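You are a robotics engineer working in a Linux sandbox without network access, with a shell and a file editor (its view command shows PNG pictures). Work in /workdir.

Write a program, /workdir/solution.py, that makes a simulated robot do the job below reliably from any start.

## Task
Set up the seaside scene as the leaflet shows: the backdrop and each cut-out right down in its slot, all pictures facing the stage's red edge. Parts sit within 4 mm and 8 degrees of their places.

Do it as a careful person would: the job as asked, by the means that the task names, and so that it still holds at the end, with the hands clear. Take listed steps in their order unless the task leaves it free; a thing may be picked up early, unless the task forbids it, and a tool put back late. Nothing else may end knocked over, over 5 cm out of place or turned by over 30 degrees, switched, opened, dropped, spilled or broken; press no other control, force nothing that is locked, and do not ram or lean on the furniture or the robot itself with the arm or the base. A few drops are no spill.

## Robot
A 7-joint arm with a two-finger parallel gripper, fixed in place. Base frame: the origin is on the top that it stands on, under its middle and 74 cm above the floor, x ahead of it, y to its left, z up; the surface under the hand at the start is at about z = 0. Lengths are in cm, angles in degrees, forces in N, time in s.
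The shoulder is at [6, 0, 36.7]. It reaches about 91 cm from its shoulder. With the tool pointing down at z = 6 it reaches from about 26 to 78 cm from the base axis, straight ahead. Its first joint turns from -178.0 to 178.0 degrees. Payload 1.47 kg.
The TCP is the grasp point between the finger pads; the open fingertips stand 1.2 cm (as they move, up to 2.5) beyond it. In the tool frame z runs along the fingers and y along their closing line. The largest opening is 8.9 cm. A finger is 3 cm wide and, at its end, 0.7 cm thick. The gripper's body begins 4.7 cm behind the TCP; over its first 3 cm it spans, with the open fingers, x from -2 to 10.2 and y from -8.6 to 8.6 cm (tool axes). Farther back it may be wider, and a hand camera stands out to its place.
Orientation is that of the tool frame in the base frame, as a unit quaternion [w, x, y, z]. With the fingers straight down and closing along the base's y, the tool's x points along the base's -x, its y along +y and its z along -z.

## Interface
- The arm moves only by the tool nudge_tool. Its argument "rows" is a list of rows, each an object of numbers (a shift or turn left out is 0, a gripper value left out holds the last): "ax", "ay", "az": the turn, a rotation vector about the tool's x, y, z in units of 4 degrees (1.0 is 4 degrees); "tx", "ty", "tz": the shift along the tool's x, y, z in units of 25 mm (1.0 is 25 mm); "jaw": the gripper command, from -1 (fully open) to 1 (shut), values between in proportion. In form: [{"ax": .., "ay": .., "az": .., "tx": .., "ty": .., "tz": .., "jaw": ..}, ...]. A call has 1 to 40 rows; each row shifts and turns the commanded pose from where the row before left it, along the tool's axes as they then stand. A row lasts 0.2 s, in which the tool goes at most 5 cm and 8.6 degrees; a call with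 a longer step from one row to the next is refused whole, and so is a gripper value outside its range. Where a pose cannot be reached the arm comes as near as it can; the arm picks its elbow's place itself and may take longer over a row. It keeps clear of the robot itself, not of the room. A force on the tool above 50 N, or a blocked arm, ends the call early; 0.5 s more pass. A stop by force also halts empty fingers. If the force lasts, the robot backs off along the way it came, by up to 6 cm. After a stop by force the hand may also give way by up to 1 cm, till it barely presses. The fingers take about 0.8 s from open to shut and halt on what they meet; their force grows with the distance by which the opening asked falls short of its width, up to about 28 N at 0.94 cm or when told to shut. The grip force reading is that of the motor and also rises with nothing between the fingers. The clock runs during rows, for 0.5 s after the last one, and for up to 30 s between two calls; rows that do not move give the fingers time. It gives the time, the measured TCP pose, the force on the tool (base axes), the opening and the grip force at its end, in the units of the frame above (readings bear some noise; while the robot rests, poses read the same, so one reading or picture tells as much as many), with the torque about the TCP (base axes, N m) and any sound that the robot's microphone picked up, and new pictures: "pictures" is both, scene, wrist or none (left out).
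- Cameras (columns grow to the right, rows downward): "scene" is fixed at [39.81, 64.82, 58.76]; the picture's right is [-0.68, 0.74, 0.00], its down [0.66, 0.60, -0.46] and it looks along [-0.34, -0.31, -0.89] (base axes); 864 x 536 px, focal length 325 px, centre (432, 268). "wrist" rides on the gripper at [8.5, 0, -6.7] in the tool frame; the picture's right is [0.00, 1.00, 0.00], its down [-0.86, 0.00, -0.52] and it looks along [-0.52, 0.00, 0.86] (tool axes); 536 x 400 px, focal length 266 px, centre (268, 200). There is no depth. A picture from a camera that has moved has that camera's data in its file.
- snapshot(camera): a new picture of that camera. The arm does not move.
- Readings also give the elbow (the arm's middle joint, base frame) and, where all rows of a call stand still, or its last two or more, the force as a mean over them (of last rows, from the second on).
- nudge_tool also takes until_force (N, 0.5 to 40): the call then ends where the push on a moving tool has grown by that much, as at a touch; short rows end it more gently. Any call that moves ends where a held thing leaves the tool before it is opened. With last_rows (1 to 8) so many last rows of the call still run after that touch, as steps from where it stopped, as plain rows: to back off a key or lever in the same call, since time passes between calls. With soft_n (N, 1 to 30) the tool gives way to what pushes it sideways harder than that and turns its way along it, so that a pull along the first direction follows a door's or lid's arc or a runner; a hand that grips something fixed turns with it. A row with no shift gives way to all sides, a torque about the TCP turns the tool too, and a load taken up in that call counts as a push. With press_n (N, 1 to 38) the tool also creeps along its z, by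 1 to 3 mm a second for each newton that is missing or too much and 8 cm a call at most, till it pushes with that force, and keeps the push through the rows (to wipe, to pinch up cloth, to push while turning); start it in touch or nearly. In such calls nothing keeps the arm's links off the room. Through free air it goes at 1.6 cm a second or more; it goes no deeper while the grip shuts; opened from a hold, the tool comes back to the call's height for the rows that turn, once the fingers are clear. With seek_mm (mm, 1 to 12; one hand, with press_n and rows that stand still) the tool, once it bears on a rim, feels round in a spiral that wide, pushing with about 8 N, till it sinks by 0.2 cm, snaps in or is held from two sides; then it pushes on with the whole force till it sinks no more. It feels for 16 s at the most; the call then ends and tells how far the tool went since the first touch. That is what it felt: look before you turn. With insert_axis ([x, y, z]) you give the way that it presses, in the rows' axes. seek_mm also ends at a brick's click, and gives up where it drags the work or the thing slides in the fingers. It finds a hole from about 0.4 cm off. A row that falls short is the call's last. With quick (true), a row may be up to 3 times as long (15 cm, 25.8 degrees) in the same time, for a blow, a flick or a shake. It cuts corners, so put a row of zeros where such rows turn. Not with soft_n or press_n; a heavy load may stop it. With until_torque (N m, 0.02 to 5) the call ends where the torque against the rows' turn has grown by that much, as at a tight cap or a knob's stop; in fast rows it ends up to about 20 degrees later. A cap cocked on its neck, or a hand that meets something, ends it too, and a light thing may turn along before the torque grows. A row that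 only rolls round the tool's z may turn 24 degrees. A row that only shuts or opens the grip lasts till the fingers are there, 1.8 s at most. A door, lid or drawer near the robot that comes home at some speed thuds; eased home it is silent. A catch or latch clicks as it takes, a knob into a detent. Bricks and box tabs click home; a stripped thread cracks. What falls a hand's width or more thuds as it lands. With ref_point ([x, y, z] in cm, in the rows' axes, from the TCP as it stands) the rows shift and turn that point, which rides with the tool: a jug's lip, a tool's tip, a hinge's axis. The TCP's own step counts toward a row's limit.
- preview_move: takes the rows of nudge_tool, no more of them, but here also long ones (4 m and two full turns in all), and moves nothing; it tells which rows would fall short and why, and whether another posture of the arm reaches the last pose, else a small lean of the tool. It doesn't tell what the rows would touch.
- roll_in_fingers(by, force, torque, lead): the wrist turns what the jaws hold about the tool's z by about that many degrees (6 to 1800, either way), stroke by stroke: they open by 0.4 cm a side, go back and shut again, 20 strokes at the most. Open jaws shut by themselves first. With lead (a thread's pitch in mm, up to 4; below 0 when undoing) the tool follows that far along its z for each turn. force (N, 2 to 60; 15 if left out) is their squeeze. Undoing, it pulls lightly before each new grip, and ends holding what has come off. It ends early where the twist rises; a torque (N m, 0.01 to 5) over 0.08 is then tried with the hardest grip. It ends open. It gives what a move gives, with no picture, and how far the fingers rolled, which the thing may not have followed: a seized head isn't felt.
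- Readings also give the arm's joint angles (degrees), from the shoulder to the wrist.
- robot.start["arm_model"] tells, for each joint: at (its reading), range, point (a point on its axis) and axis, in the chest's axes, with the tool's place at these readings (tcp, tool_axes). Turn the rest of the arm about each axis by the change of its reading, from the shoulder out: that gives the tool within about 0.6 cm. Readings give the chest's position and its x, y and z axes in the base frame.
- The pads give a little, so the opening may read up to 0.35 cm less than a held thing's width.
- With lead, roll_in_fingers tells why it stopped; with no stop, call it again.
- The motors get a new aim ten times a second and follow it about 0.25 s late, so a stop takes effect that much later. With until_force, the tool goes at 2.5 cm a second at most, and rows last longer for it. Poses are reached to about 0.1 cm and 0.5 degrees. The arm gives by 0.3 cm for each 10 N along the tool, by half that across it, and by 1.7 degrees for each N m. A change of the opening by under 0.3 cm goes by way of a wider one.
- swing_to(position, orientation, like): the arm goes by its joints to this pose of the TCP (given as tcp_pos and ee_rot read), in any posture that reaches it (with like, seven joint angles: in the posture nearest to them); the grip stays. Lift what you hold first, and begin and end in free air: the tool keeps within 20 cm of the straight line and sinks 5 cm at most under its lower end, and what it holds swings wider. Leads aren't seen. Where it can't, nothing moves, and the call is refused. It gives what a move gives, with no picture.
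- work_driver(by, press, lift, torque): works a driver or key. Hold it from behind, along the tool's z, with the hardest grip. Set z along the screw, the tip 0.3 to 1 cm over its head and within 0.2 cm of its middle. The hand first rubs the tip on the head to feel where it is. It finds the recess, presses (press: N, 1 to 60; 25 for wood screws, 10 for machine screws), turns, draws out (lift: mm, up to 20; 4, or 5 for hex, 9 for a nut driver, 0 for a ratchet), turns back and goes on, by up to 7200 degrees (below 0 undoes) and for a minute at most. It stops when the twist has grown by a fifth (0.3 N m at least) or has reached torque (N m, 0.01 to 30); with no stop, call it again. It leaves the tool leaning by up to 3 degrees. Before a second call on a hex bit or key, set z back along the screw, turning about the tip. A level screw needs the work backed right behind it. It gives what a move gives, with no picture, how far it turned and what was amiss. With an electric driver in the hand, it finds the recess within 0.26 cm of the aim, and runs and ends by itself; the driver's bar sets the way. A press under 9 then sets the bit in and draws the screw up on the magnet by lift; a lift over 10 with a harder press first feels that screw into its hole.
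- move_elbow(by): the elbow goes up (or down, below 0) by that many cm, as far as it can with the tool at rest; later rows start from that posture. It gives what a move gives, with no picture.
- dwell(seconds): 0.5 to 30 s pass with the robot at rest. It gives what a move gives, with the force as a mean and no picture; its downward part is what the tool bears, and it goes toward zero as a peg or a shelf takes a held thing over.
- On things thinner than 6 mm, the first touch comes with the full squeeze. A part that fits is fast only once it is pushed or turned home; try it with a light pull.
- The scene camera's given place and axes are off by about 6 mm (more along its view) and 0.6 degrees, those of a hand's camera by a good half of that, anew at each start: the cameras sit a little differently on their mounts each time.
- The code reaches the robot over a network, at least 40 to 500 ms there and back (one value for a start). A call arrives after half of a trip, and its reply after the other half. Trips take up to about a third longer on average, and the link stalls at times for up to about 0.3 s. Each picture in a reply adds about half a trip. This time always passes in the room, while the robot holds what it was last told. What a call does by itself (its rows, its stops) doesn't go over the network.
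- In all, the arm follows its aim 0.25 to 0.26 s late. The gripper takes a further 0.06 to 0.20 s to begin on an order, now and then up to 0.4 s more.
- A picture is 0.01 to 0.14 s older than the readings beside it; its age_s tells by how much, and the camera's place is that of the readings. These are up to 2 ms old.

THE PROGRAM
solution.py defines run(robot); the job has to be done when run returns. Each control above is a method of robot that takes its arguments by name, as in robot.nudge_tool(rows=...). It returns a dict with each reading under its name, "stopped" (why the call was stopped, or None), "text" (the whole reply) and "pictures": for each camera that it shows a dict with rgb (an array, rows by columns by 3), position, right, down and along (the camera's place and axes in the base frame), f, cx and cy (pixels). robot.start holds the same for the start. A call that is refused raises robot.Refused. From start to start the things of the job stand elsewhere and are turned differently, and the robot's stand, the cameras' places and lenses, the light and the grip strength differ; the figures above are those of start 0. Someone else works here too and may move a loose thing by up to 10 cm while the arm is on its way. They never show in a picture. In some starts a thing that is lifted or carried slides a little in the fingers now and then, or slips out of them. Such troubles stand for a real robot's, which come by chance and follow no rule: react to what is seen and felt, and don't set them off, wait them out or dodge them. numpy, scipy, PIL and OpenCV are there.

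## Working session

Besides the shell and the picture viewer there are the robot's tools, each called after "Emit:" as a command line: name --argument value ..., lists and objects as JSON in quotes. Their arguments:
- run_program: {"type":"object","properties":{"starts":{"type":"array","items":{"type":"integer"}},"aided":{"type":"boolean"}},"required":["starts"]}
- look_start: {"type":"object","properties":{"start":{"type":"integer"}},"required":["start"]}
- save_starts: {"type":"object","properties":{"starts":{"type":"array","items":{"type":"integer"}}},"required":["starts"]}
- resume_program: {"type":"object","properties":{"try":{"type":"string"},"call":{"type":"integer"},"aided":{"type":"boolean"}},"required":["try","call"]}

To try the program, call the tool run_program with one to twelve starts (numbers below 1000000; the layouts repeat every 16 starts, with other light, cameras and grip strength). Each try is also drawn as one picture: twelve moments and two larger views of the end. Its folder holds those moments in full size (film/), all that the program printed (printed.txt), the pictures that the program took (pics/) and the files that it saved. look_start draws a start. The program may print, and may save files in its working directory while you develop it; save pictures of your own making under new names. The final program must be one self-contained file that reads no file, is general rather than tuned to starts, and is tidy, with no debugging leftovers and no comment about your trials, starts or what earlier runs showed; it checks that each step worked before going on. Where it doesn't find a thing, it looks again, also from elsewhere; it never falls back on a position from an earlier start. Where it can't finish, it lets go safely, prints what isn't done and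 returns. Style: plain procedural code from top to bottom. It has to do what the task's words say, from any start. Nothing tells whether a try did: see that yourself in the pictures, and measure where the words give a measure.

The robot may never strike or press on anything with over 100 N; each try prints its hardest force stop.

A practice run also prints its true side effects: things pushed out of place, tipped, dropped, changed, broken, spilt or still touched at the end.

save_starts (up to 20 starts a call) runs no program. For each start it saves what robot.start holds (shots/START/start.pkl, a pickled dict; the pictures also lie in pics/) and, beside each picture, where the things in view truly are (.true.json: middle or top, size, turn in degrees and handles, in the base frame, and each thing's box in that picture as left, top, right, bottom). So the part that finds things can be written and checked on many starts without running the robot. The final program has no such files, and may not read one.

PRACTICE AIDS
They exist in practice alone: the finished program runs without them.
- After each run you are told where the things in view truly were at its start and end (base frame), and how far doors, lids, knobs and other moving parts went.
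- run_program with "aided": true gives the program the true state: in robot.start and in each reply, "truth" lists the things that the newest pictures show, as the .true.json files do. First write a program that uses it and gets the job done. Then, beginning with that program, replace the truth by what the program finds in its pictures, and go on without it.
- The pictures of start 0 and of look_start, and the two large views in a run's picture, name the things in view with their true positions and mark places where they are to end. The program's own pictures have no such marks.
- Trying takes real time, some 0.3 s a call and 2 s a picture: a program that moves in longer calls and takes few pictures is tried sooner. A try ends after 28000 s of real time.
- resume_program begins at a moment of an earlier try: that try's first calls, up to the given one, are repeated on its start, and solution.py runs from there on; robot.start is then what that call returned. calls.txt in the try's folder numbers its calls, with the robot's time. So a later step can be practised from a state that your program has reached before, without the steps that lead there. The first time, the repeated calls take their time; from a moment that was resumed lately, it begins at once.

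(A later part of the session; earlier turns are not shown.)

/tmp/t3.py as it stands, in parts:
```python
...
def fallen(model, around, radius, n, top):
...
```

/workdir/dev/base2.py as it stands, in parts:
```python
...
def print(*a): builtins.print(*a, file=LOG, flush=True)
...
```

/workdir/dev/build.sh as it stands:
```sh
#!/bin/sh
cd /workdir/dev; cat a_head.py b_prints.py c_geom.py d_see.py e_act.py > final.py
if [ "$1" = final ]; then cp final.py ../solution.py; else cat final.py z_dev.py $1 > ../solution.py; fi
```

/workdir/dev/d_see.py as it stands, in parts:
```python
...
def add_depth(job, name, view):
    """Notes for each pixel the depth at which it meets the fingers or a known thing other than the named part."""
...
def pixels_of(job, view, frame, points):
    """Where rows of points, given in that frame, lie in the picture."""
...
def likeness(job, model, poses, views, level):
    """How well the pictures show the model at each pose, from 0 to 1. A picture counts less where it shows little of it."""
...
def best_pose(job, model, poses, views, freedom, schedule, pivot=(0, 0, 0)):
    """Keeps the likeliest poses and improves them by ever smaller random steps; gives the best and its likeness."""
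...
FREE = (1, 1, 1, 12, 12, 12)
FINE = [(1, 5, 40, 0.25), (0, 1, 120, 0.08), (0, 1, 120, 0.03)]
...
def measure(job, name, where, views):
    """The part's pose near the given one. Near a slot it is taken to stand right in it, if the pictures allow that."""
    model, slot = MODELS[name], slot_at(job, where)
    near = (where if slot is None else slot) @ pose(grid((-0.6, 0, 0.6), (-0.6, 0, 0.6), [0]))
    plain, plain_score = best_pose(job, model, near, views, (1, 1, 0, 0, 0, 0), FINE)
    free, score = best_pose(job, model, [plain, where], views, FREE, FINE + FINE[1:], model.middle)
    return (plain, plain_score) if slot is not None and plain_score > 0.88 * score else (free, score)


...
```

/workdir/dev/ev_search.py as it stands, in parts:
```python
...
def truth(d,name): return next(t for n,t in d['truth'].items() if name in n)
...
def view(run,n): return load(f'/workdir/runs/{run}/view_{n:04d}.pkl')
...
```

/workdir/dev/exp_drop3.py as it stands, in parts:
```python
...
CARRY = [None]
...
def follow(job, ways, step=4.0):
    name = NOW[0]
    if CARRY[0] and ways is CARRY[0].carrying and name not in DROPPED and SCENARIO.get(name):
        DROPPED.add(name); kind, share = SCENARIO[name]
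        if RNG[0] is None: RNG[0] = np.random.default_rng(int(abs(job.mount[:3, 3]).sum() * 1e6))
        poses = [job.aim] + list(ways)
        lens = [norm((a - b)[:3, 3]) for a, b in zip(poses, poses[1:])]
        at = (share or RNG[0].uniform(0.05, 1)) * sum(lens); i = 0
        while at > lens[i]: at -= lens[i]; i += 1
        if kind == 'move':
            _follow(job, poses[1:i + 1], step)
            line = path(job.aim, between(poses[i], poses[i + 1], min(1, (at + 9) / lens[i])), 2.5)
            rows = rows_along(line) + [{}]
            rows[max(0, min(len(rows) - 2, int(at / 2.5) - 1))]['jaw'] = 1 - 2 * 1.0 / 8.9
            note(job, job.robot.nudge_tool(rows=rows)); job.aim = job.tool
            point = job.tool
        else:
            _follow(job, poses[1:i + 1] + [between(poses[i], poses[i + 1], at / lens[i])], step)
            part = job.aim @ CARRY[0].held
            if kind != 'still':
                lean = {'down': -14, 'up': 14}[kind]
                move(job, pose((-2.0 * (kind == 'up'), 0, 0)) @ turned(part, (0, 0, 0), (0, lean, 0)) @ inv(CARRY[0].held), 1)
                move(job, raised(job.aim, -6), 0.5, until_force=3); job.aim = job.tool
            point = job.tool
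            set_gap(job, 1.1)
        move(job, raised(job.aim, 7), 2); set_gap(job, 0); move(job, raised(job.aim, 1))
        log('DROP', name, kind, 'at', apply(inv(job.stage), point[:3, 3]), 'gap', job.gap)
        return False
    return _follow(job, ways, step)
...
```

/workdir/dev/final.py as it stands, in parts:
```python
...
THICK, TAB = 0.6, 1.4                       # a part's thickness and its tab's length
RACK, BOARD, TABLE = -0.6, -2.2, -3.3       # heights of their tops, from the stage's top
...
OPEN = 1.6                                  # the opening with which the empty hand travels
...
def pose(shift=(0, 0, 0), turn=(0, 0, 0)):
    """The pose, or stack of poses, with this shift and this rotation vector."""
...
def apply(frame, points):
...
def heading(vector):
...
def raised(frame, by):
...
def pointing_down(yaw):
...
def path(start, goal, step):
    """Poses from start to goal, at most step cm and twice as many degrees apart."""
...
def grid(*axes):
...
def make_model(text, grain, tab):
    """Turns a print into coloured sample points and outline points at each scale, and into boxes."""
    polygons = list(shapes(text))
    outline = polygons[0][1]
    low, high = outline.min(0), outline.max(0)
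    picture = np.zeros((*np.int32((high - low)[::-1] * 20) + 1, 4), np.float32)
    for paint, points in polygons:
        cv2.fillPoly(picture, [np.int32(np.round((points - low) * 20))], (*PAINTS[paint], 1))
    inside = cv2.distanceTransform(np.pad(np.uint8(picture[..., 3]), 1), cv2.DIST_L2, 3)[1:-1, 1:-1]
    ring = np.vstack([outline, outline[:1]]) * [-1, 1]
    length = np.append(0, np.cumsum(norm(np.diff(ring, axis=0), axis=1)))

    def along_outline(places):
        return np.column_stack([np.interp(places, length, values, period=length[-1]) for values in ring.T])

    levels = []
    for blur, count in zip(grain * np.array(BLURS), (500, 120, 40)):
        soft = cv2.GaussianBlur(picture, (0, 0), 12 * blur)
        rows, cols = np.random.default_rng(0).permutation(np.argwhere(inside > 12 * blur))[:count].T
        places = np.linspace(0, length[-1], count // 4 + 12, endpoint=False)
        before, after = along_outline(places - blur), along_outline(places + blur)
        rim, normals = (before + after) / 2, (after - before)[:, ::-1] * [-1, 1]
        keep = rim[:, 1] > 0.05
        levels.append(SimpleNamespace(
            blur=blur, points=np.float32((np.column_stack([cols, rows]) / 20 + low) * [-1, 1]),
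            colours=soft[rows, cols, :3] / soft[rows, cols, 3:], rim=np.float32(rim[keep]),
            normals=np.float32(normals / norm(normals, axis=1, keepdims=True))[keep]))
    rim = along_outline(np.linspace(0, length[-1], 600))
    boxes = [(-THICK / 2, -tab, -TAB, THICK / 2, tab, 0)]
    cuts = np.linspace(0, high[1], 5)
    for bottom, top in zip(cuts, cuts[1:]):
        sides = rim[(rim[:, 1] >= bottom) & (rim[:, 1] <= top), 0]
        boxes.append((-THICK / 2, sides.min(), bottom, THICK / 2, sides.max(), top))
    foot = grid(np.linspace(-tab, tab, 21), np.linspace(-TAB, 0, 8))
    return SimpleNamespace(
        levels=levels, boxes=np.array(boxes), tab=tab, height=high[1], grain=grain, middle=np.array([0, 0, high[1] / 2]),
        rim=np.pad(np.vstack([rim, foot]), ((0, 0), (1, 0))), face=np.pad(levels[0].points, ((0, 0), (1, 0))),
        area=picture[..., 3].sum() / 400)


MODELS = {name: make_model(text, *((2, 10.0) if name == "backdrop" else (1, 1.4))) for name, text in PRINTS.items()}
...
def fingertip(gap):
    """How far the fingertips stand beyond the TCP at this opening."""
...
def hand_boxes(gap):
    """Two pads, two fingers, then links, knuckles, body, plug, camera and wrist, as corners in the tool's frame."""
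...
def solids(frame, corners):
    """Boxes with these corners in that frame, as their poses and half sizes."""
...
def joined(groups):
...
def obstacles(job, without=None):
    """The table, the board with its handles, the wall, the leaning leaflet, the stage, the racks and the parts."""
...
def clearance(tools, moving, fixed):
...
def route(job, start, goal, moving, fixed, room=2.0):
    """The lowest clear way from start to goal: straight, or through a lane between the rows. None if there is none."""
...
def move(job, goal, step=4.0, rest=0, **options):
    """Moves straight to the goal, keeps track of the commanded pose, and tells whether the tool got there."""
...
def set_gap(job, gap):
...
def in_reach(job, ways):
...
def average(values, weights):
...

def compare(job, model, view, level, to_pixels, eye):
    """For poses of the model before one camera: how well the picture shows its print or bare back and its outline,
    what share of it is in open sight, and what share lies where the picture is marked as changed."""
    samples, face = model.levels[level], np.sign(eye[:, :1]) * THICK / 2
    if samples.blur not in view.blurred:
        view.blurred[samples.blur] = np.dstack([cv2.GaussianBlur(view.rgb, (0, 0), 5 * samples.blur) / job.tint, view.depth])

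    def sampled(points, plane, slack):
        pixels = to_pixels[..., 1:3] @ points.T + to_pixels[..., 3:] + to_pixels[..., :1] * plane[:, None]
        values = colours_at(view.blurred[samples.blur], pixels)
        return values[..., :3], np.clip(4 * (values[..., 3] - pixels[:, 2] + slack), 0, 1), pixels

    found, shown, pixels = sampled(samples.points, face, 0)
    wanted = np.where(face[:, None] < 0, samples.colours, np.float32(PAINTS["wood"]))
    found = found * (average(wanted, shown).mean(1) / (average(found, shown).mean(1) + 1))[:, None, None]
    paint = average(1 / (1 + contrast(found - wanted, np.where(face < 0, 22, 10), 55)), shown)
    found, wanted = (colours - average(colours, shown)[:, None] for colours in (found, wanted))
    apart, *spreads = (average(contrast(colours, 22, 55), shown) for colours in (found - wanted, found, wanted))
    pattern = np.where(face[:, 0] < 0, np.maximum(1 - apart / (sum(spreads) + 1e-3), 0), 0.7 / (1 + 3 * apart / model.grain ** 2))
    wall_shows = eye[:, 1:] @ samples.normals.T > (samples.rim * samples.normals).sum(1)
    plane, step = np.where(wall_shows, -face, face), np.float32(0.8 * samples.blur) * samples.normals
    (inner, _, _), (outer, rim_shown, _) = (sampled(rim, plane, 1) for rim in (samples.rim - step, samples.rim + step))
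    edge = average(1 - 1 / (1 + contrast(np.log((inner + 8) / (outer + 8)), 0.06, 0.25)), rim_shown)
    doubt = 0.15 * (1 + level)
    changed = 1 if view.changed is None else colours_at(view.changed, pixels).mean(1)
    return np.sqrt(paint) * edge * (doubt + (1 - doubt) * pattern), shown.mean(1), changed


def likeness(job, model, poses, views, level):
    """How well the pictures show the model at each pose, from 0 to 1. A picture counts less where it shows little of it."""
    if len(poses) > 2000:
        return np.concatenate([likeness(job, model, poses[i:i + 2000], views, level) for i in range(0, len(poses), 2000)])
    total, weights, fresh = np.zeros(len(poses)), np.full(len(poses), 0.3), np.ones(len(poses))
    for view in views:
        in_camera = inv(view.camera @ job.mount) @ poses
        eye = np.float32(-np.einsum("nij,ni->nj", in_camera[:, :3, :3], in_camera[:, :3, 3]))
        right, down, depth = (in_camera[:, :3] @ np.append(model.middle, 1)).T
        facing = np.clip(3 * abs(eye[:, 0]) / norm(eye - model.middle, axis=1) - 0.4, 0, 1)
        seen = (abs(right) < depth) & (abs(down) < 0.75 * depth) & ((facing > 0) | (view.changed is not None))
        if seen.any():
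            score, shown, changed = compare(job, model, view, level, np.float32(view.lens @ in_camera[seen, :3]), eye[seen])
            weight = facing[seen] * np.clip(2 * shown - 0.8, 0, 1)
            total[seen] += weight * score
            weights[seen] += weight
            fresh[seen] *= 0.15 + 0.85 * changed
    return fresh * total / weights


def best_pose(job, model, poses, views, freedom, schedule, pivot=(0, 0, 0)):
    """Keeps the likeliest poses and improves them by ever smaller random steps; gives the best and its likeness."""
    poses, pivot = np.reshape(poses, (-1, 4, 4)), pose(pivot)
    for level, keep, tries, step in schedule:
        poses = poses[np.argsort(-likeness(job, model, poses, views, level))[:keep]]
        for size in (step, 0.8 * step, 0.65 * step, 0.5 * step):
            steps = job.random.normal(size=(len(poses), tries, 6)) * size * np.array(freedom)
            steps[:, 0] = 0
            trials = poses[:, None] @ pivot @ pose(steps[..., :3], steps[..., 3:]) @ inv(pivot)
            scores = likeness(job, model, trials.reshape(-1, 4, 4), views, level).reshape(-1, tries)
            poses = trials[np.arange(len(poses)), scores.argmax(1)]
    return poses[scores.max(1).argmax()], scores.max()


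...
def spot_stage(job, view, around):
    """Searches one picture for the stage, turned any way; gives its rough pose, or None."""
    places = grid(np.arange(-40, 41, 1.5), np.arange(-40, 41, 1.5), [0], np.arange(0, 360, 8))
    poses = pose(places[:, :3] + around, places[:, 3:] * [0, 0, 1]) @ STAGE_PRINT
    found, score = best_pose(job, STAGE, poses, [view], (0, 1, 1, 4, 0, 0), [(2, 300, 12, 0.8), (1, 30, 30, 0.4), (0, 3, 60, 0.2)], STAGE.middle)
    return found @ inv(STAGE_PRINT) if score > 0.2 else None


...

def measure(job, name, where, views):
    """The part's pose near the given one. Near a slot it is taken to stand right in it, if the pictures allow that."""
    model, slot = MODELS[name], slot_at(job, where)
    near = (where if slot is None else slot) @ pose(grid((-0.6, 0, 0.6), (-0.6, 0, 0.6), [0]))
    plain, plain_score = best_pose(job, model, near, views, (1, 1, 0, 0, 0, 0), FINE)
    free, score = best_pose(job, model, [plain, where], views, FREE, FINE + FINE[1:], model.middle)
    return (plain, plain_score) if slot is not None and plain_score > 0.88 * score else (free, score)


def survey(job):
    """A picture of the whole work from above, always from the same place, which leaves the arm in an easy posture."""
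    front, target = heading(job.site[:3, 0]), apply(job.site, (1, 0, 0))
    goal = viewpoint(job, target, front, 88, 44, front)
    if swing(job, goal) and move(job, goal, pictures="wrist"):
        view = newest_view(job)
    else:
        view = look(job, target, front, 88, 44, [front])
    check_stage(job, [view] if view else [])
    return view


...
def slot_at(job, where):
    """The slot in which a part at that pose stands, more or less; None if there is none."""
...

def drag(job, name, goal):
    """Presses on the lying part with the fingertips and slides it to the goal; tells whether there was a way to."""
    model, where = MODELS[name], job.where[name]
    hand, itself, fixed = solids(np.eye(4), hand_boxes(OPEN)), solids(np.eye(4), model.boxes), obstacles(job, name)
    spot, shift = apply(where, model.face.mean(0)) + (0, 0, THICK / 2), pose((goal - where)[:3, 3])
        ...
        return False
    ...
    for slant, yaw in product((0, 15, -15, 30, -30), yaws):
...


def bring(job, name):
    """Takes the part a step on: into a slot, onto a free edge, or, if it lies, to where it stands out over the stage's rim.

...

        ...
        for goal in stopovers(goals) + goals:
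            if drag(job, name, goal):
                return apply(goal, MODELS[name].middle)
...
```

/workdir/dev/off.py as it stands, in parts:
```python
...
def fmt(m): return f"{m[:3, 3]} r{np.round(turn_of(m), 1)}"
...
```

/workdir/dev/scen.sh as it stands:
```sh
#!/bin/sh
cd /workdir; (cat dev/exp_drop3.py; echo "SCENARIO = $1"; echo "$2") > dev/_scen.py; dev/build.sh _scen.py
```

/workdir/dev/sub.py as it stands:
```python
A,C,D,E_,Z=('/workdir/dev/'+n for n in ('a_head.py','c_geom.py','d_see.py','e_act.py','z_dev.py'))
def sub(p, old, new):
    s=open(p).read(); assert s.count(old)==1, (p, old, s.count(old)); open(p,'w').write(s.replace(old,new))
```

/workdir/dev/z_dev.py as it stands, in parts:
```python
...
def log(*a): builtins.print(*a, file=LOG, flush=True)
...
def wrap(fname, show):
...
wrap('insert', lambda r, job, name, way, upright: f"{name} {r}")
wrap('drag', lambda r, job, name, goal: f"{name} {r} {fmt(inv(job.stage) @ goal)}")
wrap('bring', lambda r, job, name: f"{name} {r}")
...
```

View /workdir/runs/024_start8/film.png

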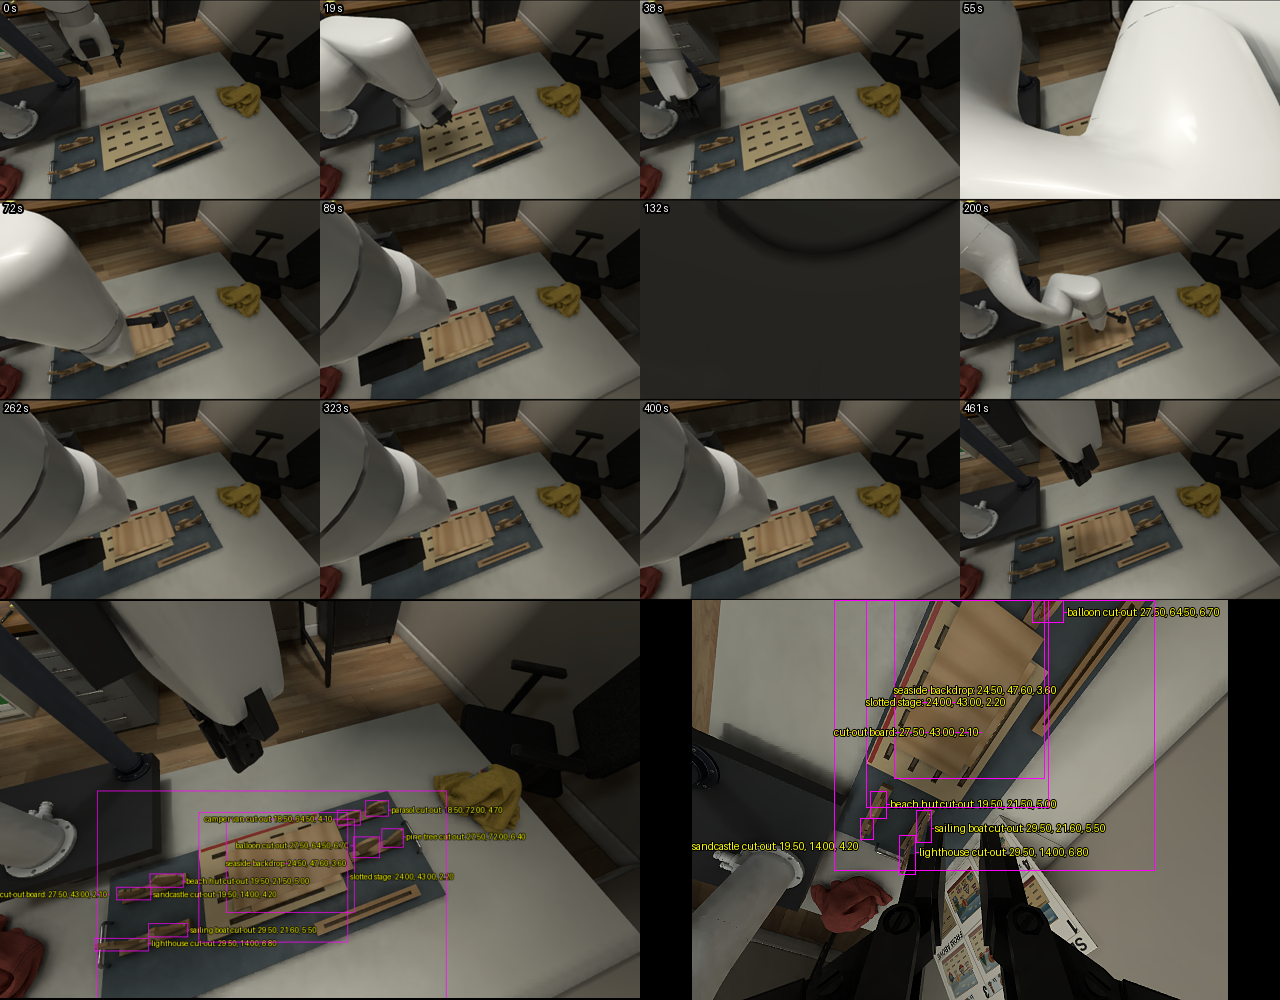

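```bash
cd /workdir; cat > /tmp/ed.py <<'E'
from sub import *
s=open(E_).read(); i=s.index('def drag('); j=s.index('def bring(')
open(E_,'w').write(s[:i]+'''def shove(job, name, goal):
    """Slides a part that lies on the stage to the goal, with a fingertip behind either half; tells whether there was a way."""
    model, where, shift = MODELS[name], job.where[name], (goal - job.where[name])[:3, 3]
    itself, fixed = solids(np.eye(4), model.boxes), obstacles(job, name)
    if clearance(raised(path(where, goal, 1), 0.8), itself, fixed) < min(0, clearance(raised(where, 0.8), itself, fixed)) - 0.1:
        return False
    track = pose((*apply(where, model.face.mean(0))[:2], job.stage[2, 3] + 0.25), (0, 0, heading(shift)))
    along, across, _ = apply(inv(track) @ where, model.rim).T
    gap = min(np.ptp(across) / 4, 8)
    hand, rear = solids(np.eye(4), hand_boxes(gap)), along[abs(abs(across) - gap / 2 - 0.4) < 0.7].min()
    for slant, yaw in product((0, 15, 30, 45), (0, 180)):
        start = track @ pose((rear - 0.5, 0, 0), (0, slant, 0)) @ pose((-1.5, 0, fingertip(gap))) @ pointing_down(yaw)
        end = pose(shift + 0.5 * track[:3, 0]) @ start
        if clearance([raised(start, 3), *path(start, end, 1.5)], hand, fixed) > 0.1:
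            coming = route(job, job.aim, raised(start, 3), hand, joined([fixed, solids(where, model.boxes)]))
            if coming is not None and in_reach(job, coming + [start, end]) and follow(job, coming):
                set_gap(job, gap)
                if move(job, start, 0.5, until_force=4):
                    move(job, end, 0.5, until_force=8)
                    job.where[name] = pose((job.tool - end)[:3, 3]) @ goal
                move(job, pose(-0.3 * track[:3, 0] + (0, 0, 5)) @ job.aim, 2)
                set_gap(job, OPEN)
                return True
    return False


'''+s[j:])
sub(E_, 'if drag(job, name, goal):', 'if shove(job, name, goal):')
sub(Z, "wrap('drag'", "wrap('shove'")
sub(D, '''    free, score = best_pose(job, model, [plain, where], views, FREE, FINE + FINE[1:], model.middle)
''', '''    scatter = job.random.normal(size=(2, 2000, 3)) * [[(0.4, 1.5, 1.5)], [(12, 5, 5)]] / [[[1]], [[model.grain]]]
    starts = [plain, where, *where @ pose(model.middle + scatter[0], scatter[1]) @ pose(-model.middle)]
    free, score = best_pose(job, model, starts, views, FREE, [(2, 30, 12, 0.3)] + FINE + FINE[1:], model.middle)
''')
sub('/workdir/dev/exp_drop3.py', '''        poses = [job.aim] + list(ways)
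''', '''        poses = [job.aim] + list(ways)
        if isinstance(share, tuple):
            goal = job.stage @ pose((share[0], share[1], TAB + 3), (0, 0, share[2])) @ inv(CARRY[0].held)
            load = joined([solids(np.eye(4), hand_boxes(THICK)), solids(CARRY[0].held, MODELS[name].boxes)])
            poses = [job.aim] + route(job, job.aim, goal, load, obstacles(job, name), 0.8); share = 0.999
''')
E
dev/py /tmp/ed.py; dev/build.sh; cat > /tmp/t.py <<'E'
from off import *
R='runs/024_start8/view_%04d.pkl'
import os
ids=sorted(int(f[-8:-4]) for f in glob.glob('runs/024_start8/view_*.pkl')); ids=[i for i in ids if 99<i<=105]; print(ids)
job,d=load(R%ids[-1]); vs=[load(R%i)[1]['view'] for i in ids]
for v in vs: add_depth(job,'backdrop',v)
t=time.time(); f,s=measure(job,'backdrop',job.where['backdrop'],vs); print(apply(f,(0,0,5.8)),fmt(f),s,time.time()-t)
E
dev/py /tmp/t.py
```

```text
[102, 105]
[22.86 46.87  3.75] [28.52 46.    4.66] r[ -7.3 -98.9  -6.7] 0.29153647575787633 0.6703729629516602
```

```bash
cd /workdir; cat >> /tmp/t.py <<'E'
model=MODELS['backdrop']
T=pose((24.8,46.7,3.6),(0,0,-1))@pose(turn=(0,-90,0))@pose((0,0,-5.8))
T,s=best_pose(job,model,T,vs,FREE,FINE[1:],model.middle); print(apply(T,(0,0,5.8)),fmt(T),s)
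for P in (T,f): print([[round(float(likeness(job,model,P[None],[v],l)[0]),3) for l in (0,1,2)] for v in vs])
ims=[]
for v in vs:
    im=np.uint8(v.rgb).copy()
    for P,col in ((T,(0,255,0)),(f,(255,0,0))):
        p=pixels_of(job,v,P,[model.rim[:600:6]+(0.3,0,0)])[0]
        for u in (p[:2]/p[2]).T: cv2.circle(im,np.int32(u),1,col)
    ims.append(im)
cv2.imwrite('/tmp/a.png',np.hstack(ims)[...,::-1])
E
dev/py /tmp/t.py
```

```text
[102, 105]
[22.86 46.87  3.75] [28.52 46.    4.66] r[ -7.3 -98.9  -6.7] 0.29153647575787633 1.1437058448791504
[24.75 46.79  3.59] [30.55 46.74  3.55] r[ -0.8 -89.6  -0.1] 0.35866133544756024
[[0.386, 0.411, 0.395], [0.248, 0.286, 0.287]]
[[0.306, 0.367, 0.444], [0.187, 0.265, 0.33]]
```

View /tmp/a.png

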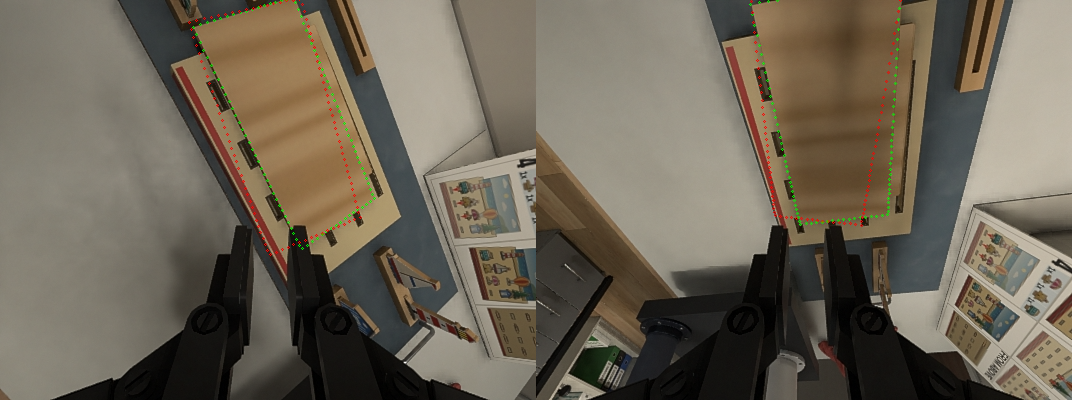

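```bash
cd /workdir; cat > dev/ev_locate.py <<'E'
from ev_search import *
nominal=[]
for run in sys.argv[1:]:
    ids=sorted(int(f[-8:-4]) for f in glob.glob(f'/workdir/runs/{run}/view_*.pkl')); last=lambda n: max(i for i in ids if i<=n)
    looks=[]; seen={}
    for l in open(f'/workdir/runs/{run}/log.txt'):
        m=re.match(r'\[(\d+) t\d+ (\d+)s\] (\w+) (.*)',l)
        if not m: continue
        n,kind,rest=int(m[1]),m[3],m[4]
        if kind=='look' and 'tcp' in l: looks.append(last(n))
        if kind=='locate' and ' True ' in rest:
            name=rest.split(' True')[0]; seen[name]=seen.get(name,0)+1
            if seen[name]>5: continue
            job,d=view(run,looks[-1]); T=truth(d,name); model=MODELS[name]; vs=[view(run,i)[1]['view'] for i in looks[-2:]]
            for v in vs: add_depth(job,name,v)
            t=time.time(); f,s=measure(job,name,job.where[name],vs); err=apply(f,(0,0,(model.height-TAB)/2))-T['centre']
            tl=np.degrees(np.arccos(f[2,2]))
            if T['tilt']==0 and T['foot_top_z'][0]==1.3: nominal.append([*abs(err),s,tl])
            else: print(f"{run} {n} {name[:8]} s {s:.2f} err {err} tilt {tl:.0f}/{T['tilt']} {'back' if f[2,0]>0.2 else ''} {time.time()-t:.1f}s",flush=True)
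if nominal: print(len(nominal),'nominal mean',np.mean(nominal,0),'max',np.max(nominal,0),'min',np.min(nominal,0))
E
cp dev/final.py /tmp/final_before.py
cat > /tmp/ed.py <<'E'
from sub import *
sub(C, '''    ring = np.vstack([outline, outline[:1]]) * [-1, 1]
''', '''    foot = [(-tab, 0), (-tab, -TAB), (tab, -TAB), (tab, 0)] if tab else []
    ring = np.vstack([outline, *foot, outline[0]]) * [-1, 1]
''')
sub(C, '''        keep = rim[:, 1] > 0.05
''', '')
sub(C, '''rim=np.float32(rim[keep]),
            normals=np.float32(normals / norm(normals, axis=1, keepdims=True))[keep]))''', '''rim=np.float32(rim),
            normals=np.float32(normals / norm(normals, axis=1, keepdims=True))))''')
sub(C, '''    foot = grid(np.linspace(-tab, tab, 21), np.linspace(-TAB, 0, 8))
''', '')
sub(C, 'rim=np.pad(np.vstack([rim, foot]), ((0, 0), (1, 0)))', 'rim=np.pad(rim, ((0, 0), (1, 0)))')
sub(D, 'def compare(job, model, view, level, to_pixels, eye):', 'def compare(job, model, view, level, in_camera, eye):')
sub(D, '''    samples, face = model.levels[level], np.sign(eye[:, :1]) * THICK / 2
''', '''    samples, face, to_pixels = model.levels[level], np.sign(eye[:, :1]) * THICK / 2, np.float32(view.lens @ in_camera[:, :3])
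''')
sub(D, '''    edge = average(1 - 1 /''', '''    fallen = np.clip(20 - 20 * in_camera[:, :3, 2] @ view.camera[2, :3], 0, 1)
    rim_shown[:, samples.rim[:, 1] < 0.05] *= fallen[:, None]
    edge = average(1 - 1 /''')
sub(D, 'np.float32(view.lens @ in_camera[seen, :3]), eye[seen])', 'in_camera[seen], eye[seen])')
sub(D, 'trials = poses[:, None] @ pivot @ pose(steps[..., :3], steps[..., 3:]) @ inv(pivot)', 'trials = poses[:, None] @ pivot @ pose(steps[..., :3], steps[..., 3:] / model.grain) @ inv(pivot)')
sub(D, '(0, 1, 1, 4, 0, 0)', '(0, 1, 1, 12, 0, 0)')
s=open(D).read(); i=s.index('def measure('); j=s.index('def survey(')
open(D,'w').write(s[:i]+'''def settled(job, model, where):
    """The pose near the given one in which the part stands in a slot or lies flat, or None; and its freedom there."""
    if abs(where[2, 0]) < 0.9:
        return slot_at(job, where), (1, 1, 0, 0, 0, 0)
    side, middle = np.sign(where[2, 0]), apply(where, model.middle)
    heights = job.stage[2, 3] + THICK / 2 + np.array([0, BOARD, TABLE])
    middle[2] = heights[abs(heights - middle[2]).argmin()]
    flat = pose(middle, (0, 0, heading(-side * where[:3, 2]))) @ pose(turn=(0, -90 * side, 0)) @ pose(-model.middle)
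    return flat, (0, 1, 1, 12, 0, 0)


def measure(job, name, where, views):
    """The part's pose near the given one: right in a slot or lying flat, if the pictures allow that."""
    model, schedule = MODELS[name], [(1, 40, 30, 0.8)] + FINE
    rest, freedom = settled(job, model, where)
    plain, plain_score = (where, 0) if rest is None else best_pose(job, model, [rest] * 40, views, freedom, schedule, model.middle)
    free, score = best_pose(job, model, [plain, where] * 20, views, FREE, schedule + FINE[1:], model.middle)
    return (plain, plain_score) if plain_score > 0.88 * score else (free, score)


'''+s[j:])
E
export OMP_NUM_THREADS=1 OPENBLAS_NUM_THREADS=1; RUNS="018_start3 018_start12 021_start2 019_start5 023_start2 024_start4 024_start5 024_start7 024_start8 024_start9"
timeout 280 dev/py dev/ev_locate.py $RUNS > /tmp/o1 2>&1 &
sleep 5; dev/py /tmp/ed.py; dev/build.sh; timeout 400 dev/py dev/ev_locate.py $RUNS > /tmp/o2 2>&1; wait; paste -d'|' <(cut -c1-85 /tmp/o1) <(sed 's/.* s 0/ 0/' /tmp/o2) | sed 's/  */ /g'
```

```text
018_start3 379 lighthou s 0.38 err [0.05 0.01 0.08] tilt 0/0 0.7s| 0.37 err [ 0.05 -0. 0.08] tilt 0/0 1.3s
021_start2 90 pine tre s 0.32 err [-0.07 0.01 0.12] tilt 89/90 back 1.1s| 0.30 err [-0.11 0.06 0.1 ] tilt 90/90 back 1.6s
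021_start2 122 pine tre s 0.28 err [-0.08 0.05 0.18] tilt 90/90 back 0.7s| 0.27 err [-0.1 0.02 0.1 ] tilt 90/90 back 1.6s
021_start2 159 pine tre s 0.36 err [-0.05 0.08 0.14] tilt 90/90 back 1.0s| 0.34 err [-0.07 0.08 0.1 ] tilt 90/90 back 1.5s
021_start2 257 balloon s 0.61 err [0.02 0.07 0.09] tilt 93/90 0.7s| 0.57 err [0.05 0.06 0.1 ] tilt 90/90 1.3s
021_start2 298 balloon s 0.59 err [-0.04 -0.04 0.08] tilt 92/90 1.2s| 0.51 err [-0.06 -0.01 0.1 ] tilt 90/90 1.3s
021_start2 402 camper v s 0.38 err [-0.08 -0.02 -0.04] tilt 101/100 back 0.8s| 0.38 err [-0.07 -0.02 -0.02] tilt 102/100 back 1.1s
021_start2 436 camper v s 0.39 err [-0.05 0.03 -0.06] tilt 98/99 back 1.1s| 0.39 err [-0.03 0.01 -0.06] tilt 100/99 back 1.2s
021_start2 473 camper v s 0.34 err [-0.03 -0.04 -0.02] tilt 89/90 back 1.0s| 0.31 err [-0.04 -0.01 0.1 ] tilt 90/90 back 1.1s
019_start5 89 backdrop s 0.53 err [ 0.14 -0.01 -0.22] tilt 0/0 1.2s| 0.53 err [ 0.14 -0.01 -0.22] tilt 0/0 0.6s
019_start5 191 pine tre s 0.38 err [ 0.11 -0.07 0.1 ] tilt 1/0 1.0s| 0.39 err [ 0.14 -0.06 0.08] tilt 0/0 0.6s
019_start5 407 balloon s 0.49 err [ 0.07 -0. -0.03] tilt 94/90 0.7s| 0.41 err [0.11 0.06 0.12] tilt 90/90 1.1s
019_start5 870 lighthou s 0.50 err [ 0.1 -0.05 0.16] tilt 90/90 0.7s| 0.50 err [ 0.09 -0.06 0.12] tilt 90/90 1.3s
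019_start5 905 beach hu s 0.51 err [0.09 0.01 0.05] tilt 4/3 0.7s| 0.51 err [0.08 0.01 0.07] tilt 4/3 1.2s
019_start5 1001 beach hu s 0.39 err [0.13 0.04 0.08] tilt 8/7 1.0s| 0.39 err [0.15 0.03 0.06] tilt 7/7 1.2s
019_start5 1081 beach hu s 0.42 err [0. 0.04 0.1 ] tilt 6/6 0.8s| 0.42 err [0.02 0.04 0.09] tilt 6/6 1.1s
019_start5 1347 sailing s 0.05 err [ 6.55 -5.63 -1.04] tilt 32/0 0.8s| 0.21 err [ 0.34 -0.39 -0.23] tilt 0/0 1.1s
019_start5 1679 sandcast s 0.39 err [ 0.09 -0.03 0.13] tilt 5/4 0.7s| 0.39 err [ 0.1 -0.05 0.12] tilt 5/4 1.0s
019_start5 2015 camper v s 0.36 err [-0.31 0.06 0.32] tilt 51/43 0.8s| 0.38 err [-0.01 -0.04 0.08] tilt 43/43 0.9s
023_start2 85 backdrop s 0.32 err [-0.07 0.04 0.08] tilt 49/49 back 1.0s| 0.33 err [-0.1 -0.05 0.07] tilt 49/49 back 0.8s
024_start4 92 backdrop s 0.27 err [ 0.11 -0.09 -0. ] tilt 49/48 back 0.8s| 0.27 err [ 0.12 -0.09 -0.01] tilt 49/48 back 0.6s
024_start5 83 backdrop s 0.34 err [0.04 0. 0.02] tilt 48/47 back 0.8s| 0.33 err [ 0.08 -0.06 -0.04] tilt 48/47 back 0.8s
024_start7 83 backdrop s 0.30 err [-0.04 -0.04 -0.02] tilt 47/47 back 0.7s| 0.30 err [-0.06 -0.15 -0.03] tilt 47/47 back 0.6s
024_start8 84 backdrop s 0.30 err [-0.09 0.09 0.02] tilt 90/90 back 0.8s| 0.27 err [-0.04 0.1 0.05] tilt 90/90 back 1.1s
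024_start8 105 backdrop s 0.29 err [-1.94 0.17 0.15] tilt 99/90 back 0.7s| 0.34 err [0. 0.07 0.05] tilt 90/90 back 1.2s
024_start8 309 backdrop s 0.28 err [-1.86 0.01 0.26] tilt 99/90 back 0.8s| 0.33 err [0.03 0.08 0.05] tilt 90/90 back 1.1s
024_start8 327 backdrop s 0.32 err [-2.33 -0.87 1.5 ] tilt 93/90 back 0.7s| 0.32 err [-0.01 0.14 0.05] tilt 90/90 back 1.6s
024_start9 82 backdrop s 0.56 err [ 0.13 -0.03 -0.2 ] tilt 0/0 0.9s| 0.55 err [ 0. -0.05 -0.13] tilt 2/0 0.6s
36 nominal mean [0.07 0.05 0.1 0.46 0.01] max [0.14 0.19 0.2 0.59 0.33] min [0.01 0|36 nominal mean [0.07 0.05 0.09 0.46 0.02] max [0.21 0.2 0.21 0.58 0.43] min [0.02 0. 0.01 0.32 0. ]
```

```bash
cd /workdir; dev/scen.sh "{}" "
_run2 = run
def run(robot):
    k = int(round(abs(robot.start['tcp_pos'][0]) * 100 + abs(robot.start['tcp_pos'][1]) * 100)); r = np.random.default_rng(k)
    SCENARIO['backdrop'] = [('down', (5.8, r.uniform(-3, 3), r.uniform(-8, 8))), ('up', (r.uniform(-5, 1), r.uniform(-3, 3), r.uniform(-8, 8)))][k % 2]
    log(SCENARIO); _run2(robot)
"; python3 -c "
import pickle
for s in range(16):
    p=pickle.load(open(f'/workdir/shots/{s}/start.pkl','rb'))['tcp_pos']; print(s,int(round(abs(p[0])*100+abs(p[1])*100))%2,end='; ')"
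```

```text
0 1; 1 0; 2 1; 3 0; 4 1; 5 0; 6 1; 7 1; 8 1; 9 0; 10 0; 11 1; 12 0; 13 1; 14 1; 15 1; 
```

Emit:
run_program --starts '[3,5,10,7,11]' --aided true

```text
start 3: the program ran to its end; ended at 425 s after 250 calls; force stops 0; side effects: none; picture: runs/025_start3/film.png
truly, at the start (base frame, cm): seaside backdrop middle [39.0, 46.0, 8.5], turned -90.0 degrees; lighthouse cut-out middle [29.5, -1.0, 6.8], turned -90.0 degrees; balloon cut-out middle [27.5, 49.5, 6.7], turned -90.0 degrees; pine tree cut-out middle [27.5, 57.0, 6.4], turned -90.0 degrees; sailing boat cut-out middle [29.5, 6.6, 5.5], turned -90.0 degrees; beach hut cut-out middle [19.5, 6.5, 5.0], turned -90.0 degrees; camper van cut-out middle [18.5, 49.5, 4.1], turned -90.0 degrees; sandcastle cut-out middle [19.5, -1.0, 4.2], turned -90.0 degrees; parasol cut-out middle [18.5, 57.0, 4.7], turned -90.0 degrees; slotted stage middle [24.0, 28.0, 2.2], turned -90.0 degrees; cut-out board middle [27.5, 28.0, 2.1], turned -90.0 degrees
truly, at the end (base frame, cm): seaside backdrop middle [32.8, 28.2, 9.1], turned -91.0 degrees; lighthouse cut-out middle [29.5, -1.0, 6.8], turned -90.0 degrees; balloon cut-out middle [27.5, 49.5, 6.7], turned -90.0 degrees; pine tree cut-out middle [27.5, 57.0, 6.4], turned -90.0 degrees; sailing boat cut-out middle [29.5, 6.6, 5.5], turned -90.0 degrees; beach hut cut-out middle [19.5, 6.5, 5.0], turned -90.0 degrees; camper van cut-out middle [18.5, 49.5, 4.1], turned -90.0 degrees; sandcastle cut-out middle [19.5, -1.0, 4.2], turned -90.0 degrees; parasol cut-out middle [18.5, 57.0, 4.7], turned -90.0 degrees; slotted stage middle [24.8, 28.3, 2.2], turned -91.0 degrees; cut-out board middle [27.5, 28.0, 2.1], turned -90.0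 degrees
Not done: pine tree, balloon, lighthouse, beach hut, sailing boat, sandcastle, parasol, camper van

start 5: the program ran to its end; ended at 459 s after 267 calls; force stops 0; side effects: none; picture: runs/025_start5/film.png
truly, at the start (base frame, cm): seaside backdrop middle [44.0, 56.0, 8.5], turned -90.0 degrees; lighthouse cut-out middle [34.5, 9.0, 6.8], turned -90.0 degrees; balloon cut-out middle [32.5, 59.5, 6.7], turned -90.0 degrees; pine tree cut-out middle [32.5, 67.0, 6.4], turned -90.0 degrees; sailing boat cut-out middle [34.5, 16.6, 5.5], turned -90.0 degrees; beach hut cut-out middle [24.5, 16.5, 5.0], turned -90.0 degrees; camper van cut-out middle [23.5, 59.5, 4.1], turned -90.0 degrees; sandcastle cut-out middle [24.5, 9.0, 4.2], turned -90.0 degrees; parasol cut-out middle [23.5, 67.0, 4.7], turned -90.0 degrees; slotted stage middle [29.0, 38.0, 2.2], turned -90.0 degrees; cut-out board middle [32.5, 38.0, 2.1], turned -90.0 degrees; seaside scene leaflet middle [58.5, 2.3, 13.3], turned -90.0 degrees
truly, at the end (base frame, cm): seaside backdrop middle [35.8, 38.4, 10.5], turned -91.0 degrees; lighthouse cut-out middle [34.5, 9.0, 6.8], turned -90.0 degrees; balloon cut-out middle [32.5, 59.5, 6.7], turned -90.0 degrees; pine tree cut-out middle [32.5, 67.0, 6.4], turned -90.0 degrees; sailing boat cut-out middle [34.5, 16.6, 5.5], turned -90.0 degrees; beach hut cut-out middle [24.5, 16.5, 5.0], turned -90.0 degrees; camper van cut-out middle [23.5, 59.5, 4.1], turned -90.0 degrees; sandcastle cut-out middle [24.5, 9.0, 4.2], turned -90.0 degrees; parasol cut-out middle [23.5, 67.0, 4.7], turned -90.0 degrees; slotted stage middle [29.0, 38.0, 2.2], turned -90.0 degrees; cut-out board middle [32.5, 38.0, 2.1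], turned -90.0 degrees
Not done: backdrop, pine tree, balloon, lighthouse, beach hut, sailing boat, sandcastle, parasol, camper van

start 10: the program ran to its end; ended at 465 s after 266 calls; force stops 0; side effects: none; picture: runs/025_start10/film.png
truly, at the start (base frame, cm): seaside backdrop middle [39.0, 61.0, 8.5], turned -90.0 degrees; lighthouse cut-out middle [29.5, 14.0, 6.8], turned -90.0 degrees; balloon cut-out middle [27.5, 64.5, 6.7], turned -90.0 degrees; pine tree cut-out middle [27.5, 72.0, 6.4], turned -90.0 degrees; sailing boat cut-out middle [29.5, 21.6, 5.5], turned -90.0 degrees; beach hut cut-out middle [19.5, 21.5, 5.0], turned -90.0 degrees; camper van cut-out middle [18.5, 64.5, 4.1], turned -90.0 degrees; sandcastle cut-out middle [19.5, 14.0, 4.2], turned -90.0 degrees; parasol cut-out middle [18.5, 72.0, 4.7], turned -90.0 degrees; slotted stage middle [24.0, 43.0, 2.2], turned -90.0 degrees; cut-out board middle [27.5, 43.0, 2.1], turned -90.0 degrees
truly, at the end (base frame, cm): seaside backdrop middle [39.0, 41.2, 2.9], turned -95.0 degrees; lighthouse cut-out middle [29.5, 14.0, 6.8], turned -90.0 degrees; balloon cut-out middle [27.5, 64.5, 6.7], turned -90.0 degrees; pine tree cut-out middle [27.5, 72.0, 6.4], turned -90.0 degrees; sailing boat cut-out middle [29.5, 21.6, 5.5], turned -90.0 degrees; beach hut cut-out middle [19.5, 21.5, 5.0], turned -90.0 degrees; camper van cut-out middle [18.5, 64.5, 4.1], turned -90.0 degrees; sandcastle cut-out middle [19.5, 14.0, 4.2], turned -90.0 degrees; parasol cut-out middle [18.5, 72.0, 4.7], turned -90.0 degrees; slotted stage middle [24.0, 43.0, 2.2], turned -90.0 degrees; cut-out board middle [27.5, 43.0, 2.1], turned -90.0 degrees; seaside scene leaflet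 middle [54.2, 8.4, 13.3], turned -91.0 degrees
Not done: backdrop, pine tree, balloon, lighthouse, beach hut, sailing boat, sandcastle, parasol, camper van

start 7: the program ran to its end; ended at 413 s after 246 calls; force stops 0; side effects: none; picture: runs/025_start7/film.png
truly, at the start (base frame, cm): seaside backdrop middle [44.0, 56.0, 8.5], turned -90.0 degrees; lighthouse cut-out middle [34.5, 9.0, 6.8], turned -90.0 degrees; balloon cut-out middle [32.5, 59.5, 6.7], turned -90.0 degrees; pine tree cut-out middle [32.5, 67.0, 6.4], turned -90.0 degrees; sailing boat cut-out middle [34.5, 16.6, 5.5], turned -90.0 degrees; beach hut cut-out middle [24.5, 16.5, 5.0], turned -90.0 degrees; camper van cut-out middle [23.5, 59.5, 4.1], turned -90.0 degrees; sandcastle cut-out middle [24.5, 9.0, 4.2], turned -90.0 degrees; parasol cut-out middle [23.5, 67.0, 4.7], turned -90.0 degrees; slotted stage middle [29.0, 38.0, 2.2], turned -90.0 degrees; cut-out board middle [32.5, 38.0, 2.1], turned -90.0 degrees
truly, at the end (base frame, cm): seaside backdrop middle [37.0, 38.1, 9.1], turned -90.0 degrees; lighthouse cut-out middle [34.5, 9.0, 6.8], turned -90.0 degrees; balloon cut-out middle [32.5, 59.5, 6.7], turned -90.0 degrees; pine tree cut-out middle [32.5, 67.0, 6.4], turned -90.0 degrees; sailing boat cut-out middle [34.5, 16.6, 5.5], turned -90.0 degrees; beach hut cut-out middle [24.5, 16.5, 5.0], turned -90.0 degrees; camper van cut-out middle [23.5, 59.5, 4.1], turned -90.0 degrees; sandcastle cut-out middle [24.5, 9.0, 4.2], turned -90.0 degrees; parasol cut-out middle [23.5, 67.0, 4.7], turned -90.0 degrees; slotted stage middle [29.0, 38.0, 2.2], turned -90.0 degrees; cut-out board middle [32.5, 38.0, 2.1], turned -90.0 degrees
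Not done: pine tree, balloon, lighthouse, beach hut, sailing boat, sandcastle, parasol, camper van

start 11: the program ran to its end; ended at 461 s after 215 calls; force stops 0; side effects: none; picture: runs/025_start11/film.png
truly, at the start (base frame, cm): seaside backdrop middle [39.0, 61.0, 8.5], turned -90.0 degrees; lighthouse cut-out middle [29.5, 14.0, 6.8], turned -90.0 degrees; balloon cut-out middle [27.5, 64.5, 6.7], turned -90.0 degrees; pine tree cut-out middle [27.5, 72.0, 6.4], turned -90.0 degrees; sailing boat cut-out middle [29.5, 21.6, 5.5], turned -90.0 degrees; beach hut cut-out middle [19.5, 21.5, 5.0], turned -90.0 degrees; camper van cut-out middle [18.5, 64.5, 4.1], turned -90.0 degrees; sandcastle cut-out middle [19.5, 14.0, 4.2], turned -90.0 degrees; parasol cut-out middle [18.5, 72.0, 4.7], turned -90.0 degrees; seaside scene leaflet middle [54.0, 8.5, 13.3], turned -90.0 degrees; cut-out board middle [27.5, 43.0, 2.1], turned -90.0 degrees; slotted stage middle [24.0, 43.0, 2.2], turned -90.0 degrees
truly, at the end (base frame, cm): seaside backdrop middle [21.7, 39.8, 3.6], turned -110.0 degrees; lighthouse cut-out middle [29.5, 14.0, 6.8], turned -90.0 degrees; balloon cut-out middle [27.5, 64.5, 6.7], turned -90.0 degrees; pine tree cut-out middle [27.5, 72.0, 6.4], turned -90.0 degrees; sailing boat cut-out middle [29.5, 21.6, 5.5], turned -90.0 degrees; beach hut cut-out middle [19.5, 21.5, 5.0], turned -90.0 degrees; camper van cut-out middle [18.5, 64.5, 4.1], turned -90.0 degrees; sandcastle cut-out middle [19.5, 14.0, 4.2], turned -90.0 degrees; parasol cut-out middle [18.5, 72.0, 4.7], turned -90.0 degrees; slotted stage middle [24.0, 43.0, 2.2], turned -90.0 degrees; cut-out board middle [27.5, 43.0, 2.1], turned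 -90.0 degrees
Not done: backdrop, pine tree, balloon, lighthouse, beach hut, sailing boat, sandcastle, parasol, camper van
```

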